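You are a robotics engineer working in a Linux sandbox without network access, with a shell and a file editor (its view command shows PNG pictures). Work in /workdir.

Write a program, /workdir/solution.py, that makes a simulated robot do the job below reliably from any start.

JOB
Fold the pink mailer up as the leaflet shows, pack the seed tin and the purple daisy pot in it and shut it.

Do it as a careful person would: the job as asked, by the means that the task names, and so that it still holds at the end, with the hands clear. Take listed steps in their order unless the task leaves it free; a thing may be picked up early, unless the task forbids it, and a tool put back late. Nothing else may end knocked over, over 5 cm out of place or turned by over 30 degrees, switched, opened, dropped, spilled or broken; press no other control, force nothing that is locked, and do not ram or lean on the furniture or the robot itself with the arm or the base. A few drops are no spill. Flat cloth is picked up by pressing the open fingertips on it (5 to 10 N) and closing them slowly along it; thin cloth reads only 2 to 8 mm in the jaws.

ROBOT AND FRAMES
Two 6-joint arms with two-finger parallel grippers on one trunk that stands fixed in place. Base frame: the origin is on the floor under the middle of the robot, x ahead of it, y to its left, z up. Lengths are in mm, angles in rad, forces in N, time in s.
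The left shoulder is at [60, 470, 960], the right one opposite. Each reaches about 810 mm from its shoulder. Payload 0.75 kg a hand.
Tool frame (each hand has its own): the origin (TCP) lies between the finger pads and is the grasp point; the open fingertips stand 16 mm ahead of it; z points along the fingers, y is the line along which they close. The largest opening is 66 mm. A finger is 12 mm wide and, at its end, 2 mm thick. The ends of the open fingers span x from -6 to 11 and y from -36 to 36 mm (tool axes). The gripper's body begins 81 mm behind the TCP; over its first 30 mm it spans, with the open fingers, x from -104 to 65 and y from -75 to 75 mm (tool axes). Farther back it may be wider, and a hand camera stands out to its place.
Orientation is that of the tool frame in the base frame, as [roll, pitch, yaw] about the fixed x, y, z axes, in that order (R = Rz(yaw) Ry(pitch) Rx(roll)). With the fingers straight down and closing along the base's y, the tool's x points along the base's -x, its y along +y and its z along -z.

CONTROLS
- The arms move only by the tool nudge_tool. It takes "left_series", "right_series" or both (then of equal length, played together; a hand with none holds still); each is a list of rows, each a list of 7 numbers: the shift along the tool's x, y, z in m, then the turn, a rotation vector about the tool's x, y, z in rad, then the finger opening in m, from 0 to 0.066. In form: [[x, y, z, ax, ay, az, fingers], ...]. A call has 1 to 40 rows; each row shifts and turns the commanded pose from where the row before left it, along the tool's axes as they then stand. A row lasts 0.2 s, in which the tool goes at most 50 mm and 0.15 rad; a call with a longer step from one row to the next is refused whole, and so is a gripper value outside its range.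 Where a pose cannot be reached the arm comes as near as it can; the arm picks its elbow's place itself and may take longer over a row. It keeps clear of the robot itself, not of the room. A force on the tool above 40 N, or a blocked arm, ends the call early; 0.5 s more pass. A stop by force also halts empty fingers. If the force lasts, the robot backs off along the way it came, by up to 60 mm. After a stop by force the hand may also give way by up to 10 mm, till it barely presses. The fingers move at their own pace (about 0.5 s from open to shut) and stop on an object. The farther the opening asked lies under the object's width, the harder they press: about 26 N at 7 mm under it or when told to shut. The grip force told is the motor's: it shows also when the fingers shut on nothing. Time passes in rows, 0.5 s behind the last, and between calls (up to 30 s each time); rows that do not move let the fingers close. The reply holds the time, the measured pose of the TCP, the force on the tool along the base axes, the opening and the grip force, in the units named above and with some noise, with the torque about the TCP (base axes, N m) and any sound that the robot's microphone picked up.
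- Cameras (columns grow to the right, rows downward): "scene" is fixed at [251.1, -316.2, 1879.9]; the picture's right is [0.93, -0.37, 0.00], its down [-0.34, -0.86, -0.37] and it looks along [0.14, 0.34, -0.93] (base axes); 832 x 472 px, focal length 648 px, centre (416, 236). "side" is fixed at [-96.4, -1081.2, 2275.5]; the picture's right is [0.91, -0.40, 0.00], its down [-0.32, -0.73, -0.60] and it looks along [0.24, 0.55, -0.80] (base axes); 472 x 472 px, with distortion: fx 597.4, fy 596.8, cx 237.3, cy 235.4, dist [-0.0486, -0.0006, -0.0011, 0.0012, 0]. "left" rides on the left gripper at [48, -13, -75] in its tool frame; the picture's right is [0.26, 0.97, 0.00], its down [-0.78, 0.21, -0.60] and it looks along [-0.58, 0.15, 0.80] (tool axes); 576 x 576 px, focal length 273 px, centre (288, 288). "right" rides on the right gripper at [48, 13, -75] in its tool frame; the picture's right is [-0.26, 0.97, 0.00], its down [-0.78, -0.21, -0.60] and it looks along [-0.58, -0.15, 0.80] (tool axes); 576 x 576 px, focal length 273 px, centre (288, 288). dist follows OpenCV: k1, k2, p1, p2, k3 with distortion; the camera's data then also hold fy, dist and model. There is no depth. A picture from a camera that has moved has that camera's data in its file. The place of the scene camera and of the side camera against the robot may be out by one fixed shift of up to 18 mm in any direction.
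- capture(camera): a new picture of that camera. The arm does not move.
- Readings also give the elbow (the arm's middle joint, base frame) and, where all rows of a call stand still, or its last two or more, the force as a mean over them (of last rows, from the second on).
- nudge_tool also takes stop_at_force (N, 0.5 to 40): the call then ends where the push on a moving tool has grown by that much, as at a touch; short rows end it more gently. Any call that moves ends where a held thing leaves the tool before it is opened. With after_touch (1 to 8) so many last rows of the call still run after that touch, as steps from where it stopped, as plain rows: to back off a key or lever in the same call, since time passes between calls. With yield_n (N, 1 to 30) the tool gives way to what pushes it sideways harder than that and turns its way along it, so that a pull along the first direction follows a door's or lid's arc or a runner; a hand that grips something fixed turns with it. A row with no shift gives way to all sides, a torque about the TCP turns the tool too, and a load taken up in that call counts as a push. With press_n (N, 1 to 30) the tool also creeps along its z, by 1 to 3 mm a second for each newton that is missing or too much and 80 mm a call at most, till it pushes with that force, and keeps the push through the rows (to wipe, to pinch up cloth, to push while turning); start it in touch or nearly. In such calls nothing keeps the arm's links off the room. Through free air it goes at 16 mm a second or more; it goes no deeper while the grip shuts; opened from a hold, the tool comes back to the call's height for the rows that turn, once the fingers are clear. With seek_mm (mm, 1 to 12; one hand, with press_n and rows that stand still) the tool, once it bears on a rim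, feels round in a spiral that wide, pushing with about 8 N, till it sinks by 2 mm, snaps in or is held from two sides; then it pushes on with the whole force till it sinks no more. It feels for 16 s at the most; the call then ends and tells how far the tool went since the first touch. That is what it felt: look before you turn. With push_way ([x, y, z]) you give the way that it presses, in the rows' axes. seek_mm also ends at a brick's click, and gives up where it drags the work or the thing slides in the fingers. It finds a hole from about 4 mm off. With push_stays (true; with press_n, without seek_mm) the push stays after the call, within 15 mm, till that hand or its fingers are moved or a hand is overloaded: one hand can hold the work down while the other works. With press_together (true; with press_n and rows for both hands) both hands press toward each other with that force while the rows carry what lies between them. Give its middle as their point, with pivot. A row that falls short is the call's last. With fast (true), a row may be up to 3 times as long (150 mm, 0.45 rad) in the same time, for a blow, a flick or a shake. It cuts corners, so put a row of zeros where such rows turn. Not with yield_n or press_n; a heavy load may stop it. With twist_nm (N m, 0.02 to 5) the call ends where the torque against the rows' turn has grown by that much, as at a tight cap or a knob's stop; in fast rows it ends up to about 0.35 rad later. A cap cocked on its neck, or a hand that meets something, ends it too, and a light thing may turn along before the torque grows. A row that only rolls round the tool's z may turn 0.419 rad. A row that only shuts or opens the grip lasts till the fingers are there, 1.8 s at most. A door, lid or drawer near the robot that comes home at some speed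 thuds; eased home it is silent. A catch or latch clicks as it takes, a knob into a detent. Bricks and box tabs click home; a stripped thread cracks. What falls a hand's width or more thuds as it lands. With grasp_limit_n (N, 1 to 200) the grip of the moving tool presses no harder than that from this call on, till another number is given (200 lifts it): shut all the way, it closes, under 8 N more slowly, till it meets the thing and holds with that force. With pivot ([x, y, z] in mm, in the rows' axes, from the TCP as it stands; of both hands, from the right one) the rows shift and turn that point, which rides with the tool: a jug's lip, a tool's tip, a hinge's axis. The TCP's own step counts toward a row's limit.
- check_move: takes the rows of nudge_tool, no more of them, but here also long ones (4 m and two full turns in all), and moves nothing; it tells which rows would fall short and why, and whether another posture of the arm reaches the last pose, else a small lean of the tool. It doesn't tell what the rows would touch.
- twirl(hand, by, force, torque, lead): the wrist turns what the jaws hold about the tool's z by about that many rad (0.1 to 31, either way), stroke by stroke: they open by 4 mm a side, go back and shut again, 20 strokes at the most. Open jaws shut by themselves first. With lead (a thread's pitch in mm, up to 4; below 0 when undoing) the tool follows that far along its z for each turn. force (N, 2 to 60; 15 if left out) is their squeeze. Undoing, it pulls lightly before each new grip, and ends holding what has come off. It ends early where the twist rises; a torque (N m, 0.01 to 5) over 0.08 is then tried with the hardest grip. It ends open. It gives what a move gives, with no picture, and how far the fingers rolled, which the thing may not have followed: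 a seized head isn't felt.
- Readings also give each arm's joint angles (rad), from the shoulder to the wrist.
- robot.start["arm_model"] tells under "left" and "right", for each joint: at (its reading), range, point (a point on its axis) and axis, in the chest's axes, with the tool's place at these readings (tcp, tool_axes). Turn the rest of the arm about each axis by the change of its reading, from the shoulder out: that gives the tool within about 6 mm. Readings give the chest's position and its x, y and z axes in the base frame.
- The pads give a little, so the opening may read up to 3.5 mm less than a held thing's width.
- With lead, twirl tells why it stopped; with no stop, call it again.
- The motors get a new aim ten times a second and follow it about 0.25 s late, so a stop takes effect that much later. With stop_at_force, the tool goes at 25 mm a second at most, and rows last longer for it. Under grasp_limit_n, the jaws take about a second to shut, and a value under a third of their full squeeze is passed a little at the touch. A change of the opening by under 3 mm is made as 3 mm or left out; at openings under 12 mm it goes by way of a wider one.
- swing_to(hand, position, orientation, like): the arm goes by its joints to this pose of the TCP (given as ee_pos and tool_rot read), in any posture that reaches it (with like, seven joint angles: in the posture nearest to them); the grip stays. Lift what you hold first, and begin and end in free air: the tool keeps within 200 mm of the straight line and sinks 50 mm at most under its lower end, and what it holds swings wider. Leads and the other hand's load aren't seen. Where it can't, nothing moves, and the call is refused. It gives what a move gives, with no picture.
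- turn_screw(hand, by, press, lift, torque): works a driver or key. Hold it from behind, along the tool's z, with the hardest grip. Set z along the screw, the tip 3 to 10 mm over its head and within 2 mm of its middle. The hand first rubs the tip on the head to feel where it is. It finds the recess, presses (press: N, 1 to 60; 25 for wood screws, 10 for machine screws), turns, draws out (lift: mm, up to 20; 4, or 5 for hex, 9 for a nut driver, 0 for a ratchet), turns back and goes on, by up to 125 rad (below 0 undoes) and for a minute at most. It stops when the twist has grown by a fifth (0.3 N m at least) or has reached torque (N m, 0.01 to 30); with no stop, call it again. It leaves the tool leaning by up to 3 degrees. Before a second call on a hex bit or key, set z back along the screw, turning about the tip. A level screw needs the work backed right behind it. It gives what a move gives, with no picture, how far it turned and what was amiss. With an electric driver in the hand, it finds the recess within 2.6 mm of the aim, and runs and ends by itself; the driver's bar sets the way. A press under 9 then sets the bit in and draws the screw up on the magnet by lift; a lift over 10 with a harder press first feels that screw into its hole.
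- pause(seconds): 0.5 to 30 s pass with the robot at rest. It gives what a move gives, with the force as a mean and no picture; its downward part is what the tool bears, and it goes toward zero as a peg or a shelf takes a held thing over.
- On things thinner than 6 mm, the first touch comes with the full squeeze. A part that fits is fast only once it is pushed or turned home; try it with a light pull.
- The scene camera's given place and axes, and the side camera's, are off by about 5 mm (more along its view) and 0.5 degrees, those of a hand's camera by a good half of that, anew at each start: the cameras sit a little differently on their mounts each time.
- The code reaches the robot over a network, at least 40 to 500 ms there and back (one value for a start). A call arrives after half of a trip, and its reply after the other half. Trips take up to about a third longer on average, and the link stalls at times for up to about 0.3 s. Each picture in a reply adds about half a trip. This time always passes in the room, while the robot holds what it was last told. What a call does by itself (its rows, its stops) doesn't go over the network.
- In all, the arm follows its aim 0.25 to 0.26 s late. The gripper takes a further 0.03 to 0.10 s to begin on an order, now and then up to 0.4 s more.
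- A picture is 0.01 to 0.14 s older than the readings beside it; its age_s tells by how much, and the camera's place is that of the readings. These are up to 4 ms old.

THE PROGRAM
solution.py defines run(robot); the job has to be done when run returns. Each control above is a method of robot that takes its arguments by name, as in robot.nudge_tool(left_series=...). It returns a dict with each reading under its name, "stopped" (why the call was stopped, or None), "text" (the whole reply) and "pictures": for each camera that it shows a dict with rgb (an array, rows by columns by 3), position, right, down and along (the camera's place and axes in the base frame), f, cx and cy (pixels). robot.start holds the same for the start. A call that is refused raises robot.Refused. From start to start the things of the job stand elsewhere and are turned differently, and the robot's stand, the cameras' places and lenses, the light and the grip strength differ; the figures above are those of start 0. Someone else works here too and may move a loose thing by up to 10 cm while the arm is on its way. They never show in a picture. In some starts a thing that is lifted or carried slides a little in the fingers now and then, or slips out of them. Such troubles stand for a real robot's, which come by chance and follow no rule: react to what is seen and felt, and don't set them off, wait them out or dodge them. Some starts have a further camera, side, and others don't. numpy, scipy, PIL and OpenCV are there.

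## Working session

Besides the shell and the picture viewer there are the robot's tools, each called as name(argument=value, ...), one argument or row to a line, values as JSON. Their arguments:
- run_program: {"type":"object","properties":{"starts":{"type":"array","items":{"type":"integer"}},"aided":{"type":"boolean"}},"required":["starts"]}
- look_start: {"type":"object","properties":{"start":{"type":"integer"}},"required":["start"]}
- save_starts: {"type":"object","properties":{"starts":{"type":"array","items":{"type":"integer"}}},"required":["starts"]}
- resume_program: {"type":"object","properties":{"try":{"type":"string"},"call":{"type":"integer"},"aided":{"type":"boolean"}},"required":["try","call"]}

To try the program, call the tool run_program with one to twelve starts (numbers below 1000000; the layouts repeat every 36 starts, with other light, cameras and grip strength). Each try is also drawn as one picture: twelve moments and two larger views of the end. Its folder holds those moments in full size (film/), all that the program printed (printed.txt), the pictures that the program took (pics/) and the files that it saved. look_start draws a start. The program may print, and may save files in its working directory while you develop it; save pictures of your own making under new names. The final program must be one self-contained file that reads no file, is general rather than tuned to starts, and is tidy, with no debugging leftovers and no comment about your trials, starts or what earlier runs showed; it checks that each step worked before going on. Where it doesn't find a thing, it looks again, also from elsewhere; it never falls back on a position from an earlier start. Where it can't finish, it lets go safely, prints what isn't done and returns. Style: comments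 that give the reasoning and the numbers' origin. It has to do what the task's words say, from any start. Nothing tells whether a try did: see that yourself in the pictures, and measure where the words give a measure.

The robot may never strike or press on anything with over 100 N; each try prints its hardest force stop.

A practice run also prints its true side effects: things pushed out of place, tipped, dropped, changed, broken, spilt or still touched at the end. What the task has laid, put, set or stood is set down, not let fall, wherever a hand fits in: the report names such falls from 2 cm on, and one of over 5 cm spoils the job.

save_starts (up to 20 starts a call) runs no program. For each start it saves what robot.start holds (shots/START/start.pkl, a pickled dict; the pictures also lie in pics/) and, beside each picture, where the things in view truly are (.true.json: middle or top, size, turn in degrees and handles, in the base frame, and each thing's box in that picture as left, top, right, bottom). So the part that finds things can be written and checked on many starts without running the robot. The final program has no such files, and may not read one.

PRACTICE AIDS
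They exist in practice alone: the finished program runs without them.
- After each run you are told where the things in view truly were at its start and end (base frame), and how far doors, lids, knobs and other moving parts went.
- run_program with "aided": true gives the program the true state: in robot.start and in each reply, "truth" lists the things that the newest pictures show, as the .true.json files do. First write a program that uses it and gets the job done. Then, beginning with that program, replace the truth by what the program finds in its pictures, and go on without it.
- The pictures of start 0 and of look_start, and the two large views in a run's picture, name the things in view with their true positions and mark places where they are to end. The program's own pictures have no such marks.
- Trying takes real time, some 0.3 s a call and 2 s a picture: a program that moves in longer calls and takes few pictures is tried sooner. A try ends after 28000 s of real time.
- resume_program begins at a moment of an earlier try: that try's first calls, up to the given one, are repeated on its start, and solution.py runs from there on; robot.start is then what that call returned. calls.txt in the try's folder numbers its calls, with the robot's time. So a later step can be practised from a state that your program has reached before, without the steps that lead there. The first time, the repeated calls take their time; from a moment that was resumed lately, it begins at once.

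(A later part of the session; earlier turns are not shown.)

```bash
cd /workdir; cat dev/c_steps.py dev/z_dev.py; cat dev/mk.sh dev/chk.sh dev/fake.py
```

```text
HEEL = vec(6.5, 0, 16)
def arc(deg,r,off=0):
    a=np.radians(deg); return r*np.cos(a)+off*np.sin(a), r*np.sin(a)-off*np.cos(a)
def mp(h,az,dip,roll=0): return pointing(az*SIDE[h],dip,roll*SIDE[h])
def mv(h,u,v,z): return vec(u,v*SIDE[h],z)
def hold(A,h,point,R,force=16,width=OPEN,tip=HEEL,z=2.5,up=25):
    P=vec(*point,z); A.travel(h,Goal(P+(0,0,up),R,tip,width),[Goal(P)]); A.move({h:Goal(P+(0,0,7))},free=True)
    A.move({h:[Goal(P+(0,0,2.5)),Goal(push=(0,0,-force))]},step=3)
def let_go(A,h,up=30):
    p,R=A.aim(h); A.move({h:[Goal(push=(0,0,0)),Goal(p+R@A.arm[h].tip+(0,0,up))]},free=True)
def wing_goal(th,la,om,beta=15,w=None,at=(178,110),push=None):
    ang={'back':th,'lid':la,'left wing':om}; Q,t=panel_poses(ang)['left wing']
    return Goal(Q@vec(*at,0)+t,Q@pointing(-90-beta,0,-90),vec(2.5,0,0),w,push)
def P1(th): return wing_goal(th,np.interp(th,[30,90],[0,-3]),np.interp(th,[0,90,130],[38,10,-2]))
def P2(th,F=0,w=None): return wing_goal(th,np.interp(th,[44,90,160],[0,-7,-10]),np.interp(th,[44,90,130],[25,10,-3]),32,w,(185,110),(0,0,-F))
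L,Rr='left','right'
def to_box(A,x,y,z=740): return A.from_base(vec(x,y,z),np.eye(3))[0]
def friction_lift(S,A,h,edge,out,R,goals):
    """edge: point on the table at the card's edge; out: unit vector away from the card"""
    A.travel(h,Goal(edge+9*out+(0,0,45),R,pad_tip(SIDE[h]),OPEN),[Goal(edge)]+goals); A.move({h:Goal(edge+9*out+(0,0,6))},free=True); A.settle(h)
    A.move({h:[Goal(edge+6*out),Goal(push=(0,0,-10))]},step=3); S.show('table',[h]); z=vec(0,0,A.tip(h)[2])
    A.move({h:[Goal(edge+6*out+z,push=(0,0,-6)),Goal(edge+z,push=-11*out+(0,0,-6))]},step=3); S.show('edge',[h])
def park(S,A):
    R=A.axes.T@pointing(40,85,90); c=to_box(A,*S.things['seed tin']['centre'][:2]); d=to_box(A,530,-190)
    A.travel(Rr,Goal(c+(0,0,60),R,TIP,OPEN)); A.move({Rr:Goal(c+(0,0,5))},free=True); A.move({Rr:Goal(width=40)},rest=3)
    A.move({Rr:[Goal(c+(0,0,40)),Goal(d+(0,0,40)),Goal(d+(0,0,4))]}); A.move({Rr:Goal(width=OPEN)},rest=2); A.move({Rr:Goal(d+(0,0,70))}); S.show('parked',[Rr])
def drag(S,A):
    R=mp(L,-90,88,-90); hold(A,L,(0,0),R,14,tip=TIP); S.show('on',[L]); A.move({L:Goal((-20,-20,5))},step=6); S.show('dragged',[L]); let_go(A,L); S.show('free',[L]); S.sync()
def wing(S,A):
    hold(A,Rr,(170,-40),pointing(70,48,0)); S.sync()
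    def W(a,r=56.5,F=8):
        v,z=arc(a,r); fv,fz=arc(a,-F); return Goal((182,72+v,z),push=(0,fv,fz))
    G=[W(a) for a in (3,6,12,18,26,34,42,50,58,66,74)]+[W(74,F=0),Goal((182,135,45))]
    friction_lift(S,A,L,vec(182,128.5,0),vec(0,1,0),pointing(-90,80,-90),G); A.move({L:G}); S.show('off',[L]); let_go(A,Rr)
def back1(S,A):
    hold(A,Rr,(-15,-30),pointing(70,48,0)); S.sync(); g=wing_goal(0,0,38,w=40)
    A.travel(L,Goal(g.point-55*g.axes[:,2],g.axes,g.tip,40),[P1(a) for a in range(0,91,10)]+[P2(a) for a in range(90,166,15)]); A.move({L:g},free=True); A.move({L:Goal(width=0)},rest=3)
    A.move({L:[P1(a) for a in list(range(5,91,5))+[80,70,60,50,44]]}); S.show('back44',[L]); let_go(A,Rr,45)
    p,R=A.aim(L); d=to_box(A,400,45); A.move({L:Goal(p+R@A.arm[L].tip+(d[0],d[1],1))},step=8); A.move({L:Goal(width=30)},rest=2); S.capture(camera='scene'); S.show('carried',[L]); S.sync()
def side_hold(S,A,h,u=-10,F=26): hold(A,h,(u,142*SIDE[h]),mp(h,-90,38,0),F); S.sync()
def back2(S,A):
    side_hold(S,A,Rr); A.move({L:P2(44)},free=True); A.move({L:Goal(width=0)},rest=3); S.show('regrip',[L])
    for a0 in (44,84,124):
        A.move({L:[P2(a,np.interp(a,[44,70],[0,4])) for a in np.linspace(a0,a0+40,9)[1:]]}); S.show(f'back{a0+40}',[L])
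    A.move({L:[P2(th,np.interp(th,[80,148],[0,4])) for th in range(160,89,-5)]+[wing_goal(84,0,10,32,None,(185,110),(0,0,0))]})
    A.move({L:Goal(width=40)},rest=2); p,R=A.aim(L); A.move({L:Goal(p-50*R[:,2])}); S.capture(camera='scene'); S.show('off',[L]); S.sync()
def front(S,A):
    v=-50
    def W(a,r=64.2,F=8,off=0,w=None):
        u,z=arc(a,r,off); fu,fz=arc(a,-F); return Goal((-54-u,v,z),push=(-fu,0,fz),width=w)
    G=[W(a) for a in (3,6,12,18,26,34,42,50,58)]
    friction_lift(S,A,L,vec(-118.2,v,0),vec(-1,0,0),pointing(0,80,-90),G); A.move({L:G}); S.show('58',[L])
    A.move({L:[W(66,60,4,2),W(74,55,0,2),W(82,50,0,2),W(90,48,0,2)]}); S.show('90',[L])
    for a0 in(90,126): A.move({L:[W(a,48,0,2,35) for a in range(a0+9,a0+37,9)]}); S.show(f'{a0+36}',[L])
    A.move({L:[W(a,48,0,2) for a in range(150,69,-10)]+[Goal((-85,v,90))]}); S.capture(camera='scene'); S.show('done',[L]); S.sync()
def ears(S,A,h):
    for wall,su,az in(('back',1,(-125,-60)),('front',-1,(-55,-115))):
        nm=f'{h} {wall} ear'; base=dict(S.ang)
        def E(a,off=5.5,s=38): return Goal(on_panel(nm,{**base,nm:a},su*76,(80+s)*SIDE[h],-off),mp(h,np.interp(a,[0,160],az),40,0),TIP,0)
        G=[E(a) for a in range(0,166,15)]; g=E(0,14,75)
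        A.travel(h,g,G); A.move({h:[E(0,14),*G[:7]]}); S.show(wall+'90',[h]); A.move({h:G[7:]}); S.show(wall+'165',[h])
        A.move({h:G[-2:3:-1]+[E(45,10,70)]}); S.show('off',[h])
    S.sync()
def chain_point(h,o,t,r,off=0,panel='inner'):
    return on_panel(f'{h} {panel}',{h+' outer':o,h+' top':t/2,h+' inner':t/2},SIDE_U,((155.1 if panel=='inner' else 83.4)+r)*SIDE[h],-off)
SIDE_U=-14
def curl(S,A,h):
    def W(o,t,r=63.8,F=8,off=0,w=None):
        p=chain_point(h,o,t,r,off)-(0,0,1.4*(off==0)); return Goal(p,push=F*unit(chain_point(h,o,t,0)-chain_point(h,o,t,60)),width=w)
    G=[W(0,a) for a in (3,6,12,18,26,34,42,50,58)]
    friction_lift(S,A,h,mv(h,SIDE_U,218.9,0),mv(h,0,1,0),mp(h,-90,80,-90),G); A.move({h:G}); S.show('58',[h])
    A.move({h:[W(5,64,60,4,2),W(12,68,55,0,2),W(20,72,50,0,2),W(35,80,50,0,2),W(45,90,50,0,2)]}); S.show('45/90',[h])
    A.move({h:[W(42,105,50,0,2),W(35,120,50,0,2),W(32,128,50,0,2)]}); S.show('32/128',[h])
    A.move({h:[W(42,105,50,0,2),W(35,80,50,0,2),W(20,55,50,0,2),W(15,40,60,0,10)]}); S.show('off',[h]); S.sync()
def steps(S,A,*todo):
    for name,f,*a in todo:
        print('--',name)
        try: f(S,A,*a); S.keep(name)
        except Trouble as e: S.show('TROUBLE '+([l for l in str(e).split('\n') if 'reach' in l or 'stopped' in l]+[str(e)])[0][:200]); return
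def swap(S,A,h,u=-10): let_go(A,OTHER[h],45); side_hold(S,A,h,u)

def axes_of(z,y):
    """tool axes: fingers along z, closing along y, hand camera (x) as low as can be"""
    z=unit(z); y=unit(y-z*(y@z)); return np.column_stack([np.cross(y,z),y,z])
def floor_hold(S,A,h,v=-35,F=24,u=-8,w=OPEN):
    R=pointing(180,98,0); P=vec(u,v,2.5)
    A.travel(h,Goal(P+(-12,0,85),R,TIP,w),[Goal(P)]); A.move({h:Goal(P+(0,0,8))},free=True)
    A.move({h:[Goal(P+(0,0,2.5)),Goal(push=(0,0,-F))]},step=3); S.sync()
def back2(S,A):
    side_hold(S,A,Rr); A.move({L:P2(44)},free=True); A.move({L:Goal(width=0)},rest=3)
    A.move({L:[P2(a,np.interp(a,[44,70,128],[0,4,6])) for a in np.linspace(44,130,18)[1:]]}); S.show('130',[L]); expect(S,back=128)
    let_go(A,Rr); S.show('unheld',[L]); S.sync()
    def B(th,off=4,F=0,r=50): return Goal(on_panel('back',{'back':th},54+r,-55,-off),pointing(125,45,-60),TIP,0,(0,0,-F))
    th=S.ang['back']; A.travel(Rr,B(th,35),[B(th),B(170)]); A.move({Rr:B(th,4,3)},step=6); S.show('touch',[Rr])
    A.move({L:[P2(a,F) for a,F in((136,5),(143,3),(150,2))],Rr:[B(a,4,F) for a,F in((138,6),(146,8),(154,10))]},step=6); S.show('both')
    A.move({L:Goal(width=30,push=(0,0,0))},rest=2); p,R=A.aim(L); A.move({L:Goal(p-50*R[:,2])}); S.show('Loff',[Rr]); expect(S,back=152)
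    hold(A,L,(-10,145),mp(L,-90,38,0),22)
    for a in(162,170): A.move({Rr:B(a,4,12)},step=6); S.show(f'{a}',[Rr])
    A.move({Rr:[B(a,4,(a-100)/10) for a in range(160,99,-10)]}); S.show('100',[Rr])
    A.move({Rr:[B(90),Goal(B(90).point+(20,-20,15))]}); S.show('off',[Rr]); expect(S,back=88); let_go(A,L); S.sync()
def front1(S,A):
    v=-20; floor_hold(S,A,Rr,-35,18,u=5)
    def W(a,r=64.2,F=8,off=0,w=None):
        u,z=arc(a,r,off); fu,fz=arc(a,-F); return Goal((-54-u,v,z),push=(-fu,0,fz),width=w)
def pinch_over(S,A,h,panel,at,s,tilt,last=170):
    """at: place along the crease (flat coordinates of a point on it)"""
    S.watch=[panel,PANELS[panel][0]]; base={**S.ang,panel:0}; Q,t=panel_poses(base)[panel]; c=Q@vec(*at,0)+t; n=Q[:,2]; axis=Q@vec(*PANELS[panel][2],0); d=np.cross(n,axis)
    up=axis*np.sign(axis[2]); z=-d*np.cos(np.radians(tilt))-up*np.sin(np.radians(tilt)); R=axes_of(z,n); y=1
    if R[2,0]>0: R=axes_of(z,-n); y=-1
    def P(a,r,off=2.4): a=np.radians(a); return c+r*(np.cos(a)*d+np.sin(a)*n)+off*(np.sin(a)*d-np.cos(a)*n)
    def G(a,r,off=2.4):
        p=P(a,r,off); w=float(np.clip((p-c)@n+1.4+np.interp(a,[110,135],[6,0]),0,OPEN)) if a>=90 else s+10
        return Goal(p,R,pad_tip(y,w),w)
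    a0=S.ang[panel]; sweep=[G(a,s+2) for a in np.linspace(a0,90,4)]
    g=G(a0,s+2,14); A.travel(h,Goal(g.point-35*z,R,g.tip,g.width),sweep); A.move({h:g},free=True)
    A.move({h:sweep}); S.show('90',[h])
    A.move({h:[G(a,s+2) for a in(105,120)]}); S.show('120',[h]); A.move({h:[G(a,s+2) for a in(132,144,154)]}); S.show('154',[h])
    A.move({h:Goal(width=0,tip=TIP)},rest=2); S.show('shut',[h])
    A.move({h:[G(a,s+2) for a in(150,135,120,100,90)]+[G(90,s+2,25)]}); S.show('off',[h])
    A.move({h:Goal(A.tip(h)-35*z)}); expect(S,**{panel:93})
def ears(S,A,h):
    for wall,su in(('back',1),('front',-1)):
        pinch_over(S,A,h,f'{h} {wall} ear',(su*(54+27),79.85*SIDE[h]),20,30); S.sync()


import pickle, builtins, os, sys
np.set_printoptions(precision=1, suppress=True, linewidth=200)
_out = open('out.txt', 'w')
def print(*a, **k): builtins.print(*a, file=_out, flush=True)
NAMES = {'front wall': 'front', 'back wall': 'back', 'lid': 'lid', 'tuck flap': 'tuck'}
for _s in SIDE:
    NAMES.update({_s + ' outer wall': _s + ' outer', _s + ' wall top': _s + ' top', _s + ' inner wall': _s + ' inner',
                  _s + ' front ear': _s + ' front ear', _s + ' back ear': _s + ' back ear', _s + ' lid wing': _s + ' wing'})
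def short(k): return ''.join(w[0] for w in k.split()).upper() if ' ' in k else k
class Spy:
    """wraps the robot: counts calls, keeps the truth and a trace"""
    def __init__(s, robot):
        s.watch = []; s.robot = robot; s.start = robot.start; s.Refused = robot.Refused; s.n = 0; s.ang = dict.fromkeys(NAMES.values(),0.0); s.things = {}; s.trace = []; s.arms = None; s.note(robot.start); s.last = robot.start
    def sync(s):
        P={'front wall':(-54,0),'back wall':(54,0),'left outer wall':(0,83.4),'right outer wall':(0,-83.4)}; a=[];b=[]
        for t in s.fresh:
            k=t['name'].replace('pink mailer ','')
            if k=='pink mailer': a.append((0,0)); b.append(t['centre'][:2]); yaw=t['yaw']+90
            if k in P: a.append(P[k]); b.append(t['pivot'][:2])
        if not a: return
        a=np.array(a,float); b=np.array(b); da=a-a.mean(0); db=b-b.mean(0)
        ang=np.arctan2((da[:,0]*db[:,1]-da[:,1]*db[:,0]).sum(),(da*db).sum()) if len(a)>2 else np.radians(yaw)
        A=s.arms; A.axes=yawed(ang); A.origin=vec(*(b.mean(0)-A.axes[:2,:2]@a.mean(0)),740)
    def note(s, r):
        if 'truth' in r: s.fresh = r['truth']
        for t in r.get('truth') or []:
            k = t['name'].replace('pink mailer ', ''); s.things[k] = t
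            if k in NAMES: s.ang[NAMES[k]] = t['now']
        seen = {NAMES[t['name'][12:]]: t for t in r.get('truth') or [] if t['name'][12:] in NAMES}; s.stale = [k for k in s.ang if k not in seen]
        def elev(a, b, axis):
            d = vec(*b) - vec(*a); axis = unit(axis); out = np.cross(vec(0, 0, 1), axis); return np.degrees(np.arctan2(d[2], d @ out)) % 360
        for wall, kids in (('back', ('lid', 'left back ear', 'right back ear')), ('front', ('left front ear', 'right front ear')), ('left outer', ('left top',)), ('right outer', ('right top',))):
            for k in kids:
                if wall in s.stale and k in seen and s.arms:
                    m = s.things['pink mailer']; Rb = yawed(np.radians(m['yaw'] + 90)); X = Rb.T @ (vec(*seen[k]['pivot']) - vec(*m['centre']))
                    out = np.cross(vec(0, 0, 1), vec(*PANELS[wall][2], 0)); a = np.degrees(np.arctan2(X[2], (X - vec(*PANELS[wall][1], 0)) @ out))
                    if 'ear' in k:
                        ax = Rb.T @ vec(*seen[k]['axis']); ax = ax * np.sign(ax[2] if abs(ax[2]) > .1 else (ax @ out) * (X - vec(*PANELS[wall][1], 0)) @ out); a = np.degrees(np.arctan2(ax[2], ax @ out))
                    s.ang[wall] = a; s.stale.remove(wall)
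    def __getattr__(s, name):
        def f(**k):
            r = getattr(s.robot, name)(**k); s.n += 1; s.note(r)
            if 'left_ee_pos' in r: s.last = r
            for l in r.get('text', '').split('\n'):
                if any(w in l for w in ('short', 'sound', 'heard', 'click', 'left the tool')): print('   >>', s.n, l[:200])
            return r
        return f
    def box(s):
        m = s.things.get('pink mailer')
        return m and (vec(*m['centre']), m['yaw'] + 90, m['tilt'])
    def show(s, tag='', hands=SIDE):
        A = s.arms; o = f'{s.n} {tag}'
        for h in hands:
            a = A.arm[h]; o += f" |{h[0]} {A.tip(h)} e{A.miss(h)} F{np.round(A.axes.T @ a.force).astype(int)}" + (f' w{a.opening}' if .5 < a.opening < 65 else '')
        b = s.box(); ang = {k: round(v) for k, v in s.ang.items()}
        if b: o += f' box{np.round(A.axes.T @ (b[0] - A.origin)).astype(int)} {b[1] - np.degrees(np.arctan2(A.axes[1,0], A.axes[0,0])):.0f} {b[2]}'
        old = s.trace[-1]['ang'] if s.trace else {}
        print(o, *[f'{short(k)}={v}' for k, v in ang.items() if v != round(old.get(k, 0))], *[short(k)+'?' for k in s.watch if k in s.stale])
        s.trace.append(dict(n=s.n, tag=tag, ang=dict(s.ang), box=b, frame=(A.axes, A.origin), hands={h: (*A.pose(h), A.arm[h].opening) for h in SIDE}, q={h: A.arm[h].aim for h in SIDE}))
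        pickle.dump(s.trace, open('trace.pkl', 'wb'))
    def keep(s, name):
        A = s.arms; print('CHECKPOINT', name, s.n)
        pickle.dump(dict(n=s.n, arm={h: a.__dict__ for h, a in A.arm.items()}, axes=A.axes, origin=A.origin, ang=s.ang), open(name + '.pkl', 'wb'))
def begin(robot, resume=None):
    S = Spy(robot); A = S.arms = Arms(S)
    def obstacles():
        X=np.vstack([COARSE[n]@Q.T+t for n,(Q,t) in panel_poses(S.ang).items()]); X=X[X[:,2]>8]@A.axes.T+A.origin
        return np.vstack([np.c_[X,np.full(len(X),6.)],[[*S.things[k]['centre'],30] for k in('seed tin','purple daisy pot') if k in S.things]+[[550,450,740,110]]])
    A.obstacles=obstacles
    if resume:
        d = pickle.load(open('/workdir/runs/' + resume + '.pkl', 'rb')); S.n = d['n']; A.axes, A.origin = d['axes'], d['origin']; S.ang.update({k: d['ang'][k] for k in S.stale})
        for h in SIDE: A.arm[h].__dict__.update(d['arm'][h])
    else:
        A.arm['left'].offset = np.radians([-.49, .08, -.13, 1.01, .26, -4.69]); A.arm['right'].offset = np.radians([.88, 1.06, -1.21, -3.41, 1.22, -.21])
        for h, s in SIDE.items(): A.swing(h, vec(320, 220 * s, 950), pointing(-60 * s, 85))
        c0, a = pickle.load(open('/workdir/tmp/poses.pkl', 'rb'))[21]; A.axes, A.origin = yawed(a), vec(*c0, 740)
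    return S, A
def expect(S,**k):
    if type(S.robot).__name__=='Fake': S.ang.update({a.replace('_',' '):b for a,b in k.items()})
cd /workdir; cat dev/a_kin.py dev/a_model.py dev/b_arm.py dev/c_steps.py dev/z_dev.py "$@" > solution.py; python3 -m py_compile solution.py
cd /workdir; sh dev/mk.sh $1 && python3 dev/fake.py ${2:-21} && grep TROUBLE tmp/out.txt | cut -c1-200; python3 dev/viz.py tmp/trace.pkl | python3 -c "
import sys,re
for l in sys.stdin:
    p=l.strip().split('; '); c=[x for x in p[2:] if re.search(r'-r\.|table|platform|\.(rail|body|cam|d405)-',x)]
    if c: print(p[0],p[1],c)"
"""dry run: checks reach only"""
import pickle,sys,os
os.chdir('/workdir/tmp'); exec(open('/workdir/solution.py').read())
class Fake:
    class Refused(Exception): pass
    def __init__(s,n):
        s.start=pickle.load(open(f'/workdir/shots/{n}/start.pkl','rb')); s.start['truth']=__import__('json').load(open(f'/workdir/shots/{n}/pics/000_scene.true.json'))['things']; s.r=dict(s.start); del s.r['truth']; s.start['truth']=[t for t in s.start['truth'] if 'mailer' not in t['name']]; s.r['text']=''; s.r['stopped']=None; s.n=0; s.rows=0
    def put(s,h,p,R,q,w):
        m,_=joint_lag(h,q); a=A_[0].arm[h]; q2=a.aim-a.offset if w is not None else q; p,R=forward(h,q2)
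        s.r.update({h+'_ee_pos':p,h+'_tool_rot':Rotation.from_matrix(R).as_euler('xyz'),h+'_joint angles':np.insert(q2,2,0)})
        if w is not None: s.r[h+'_width']=w
    def swing_to(s,hand,position,orientation,**k):
        p,R=np.array(position),Rotation.from_euler('xyz',orientation).as_matrix(); s.put(hand,p,R,nearest_posture(hand,p,R,np.delete(s.r[hand+'_joint angles'],2)),None); return dict(s.r)
    def nudge_tool(s,**k):
        s.n+=1; s.rows+=max(len(k.get(h+'_series',[])) for h in SIDE)
        for h in SIDE:
            if h+'_series' not in k: s.put(h,None,None,A_[0].arm[h].q_told,A_[0].arm[h].width)
            for r in k.get(h+'_series',[]): assert np.linalg.norm(r[:3])<=.05 and np.linalg.norm(r[3:6])<=.15,r
            if h+'_series' in k: s.put(h,None,None,A_[0].arm[h].q_told,r[6]*1000)
        return dict(s.r)
    def capture(s,camera): return dict(s.r,pictures=s.start['pictures'])
    def pause(s,**k): return dict(s.r)
A_=[]; _init=Arms.__init__
def init(s,r): _init(s,r); A_.append(s)
Arms.__init__=init; _row=Arm.command_for
def row(s,q,*a):
    if abs(q-s.aim).max()>.3: builtins.print('JUMP',s.hand,f.n,s.aim,q)
    return _row(s,q,*a)
Arm.command_for=row; Arm.learn=lambda *a:None
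V={'__name__':'v'}; exec(open('/workdir/dev/viz.py').read(),V); _play=Arms.play
def play(s,tracks,free=False,*a,**k):
    hit={}
    for h in (tracks if free is True else free or ()):
        for q,w,_ in tracks[h][:-1:2]:
            hands={o:(*s.aim(o),s.arm[o].width) for o in SIDE}; hands[h]=(*s.from_base(*forward(h,q)),w)
            for c in V['contacts'](dict(ang=s.robot.ang,hands=hands,frame=(s.axes,s.origin)),1):
                n,d=c.rsplit(' ',1)
                if n[0]==h[0] and 'floor' not in n or '-r.' in n: hit[n]=min(hit.get(n,99),int(d))
    hit={k:v for k,v in hit.items() if v<5}
    if hit: builtins.print('PATH',s.robot.n+1,hit)
    return _play(s,tracks,free,*a,**k)
Arms.play=play
f=Fake(int(sys.argv[1])); run(f); builtins.print('dry ok',f.n,f.rows*.2+f.n*.7)
```

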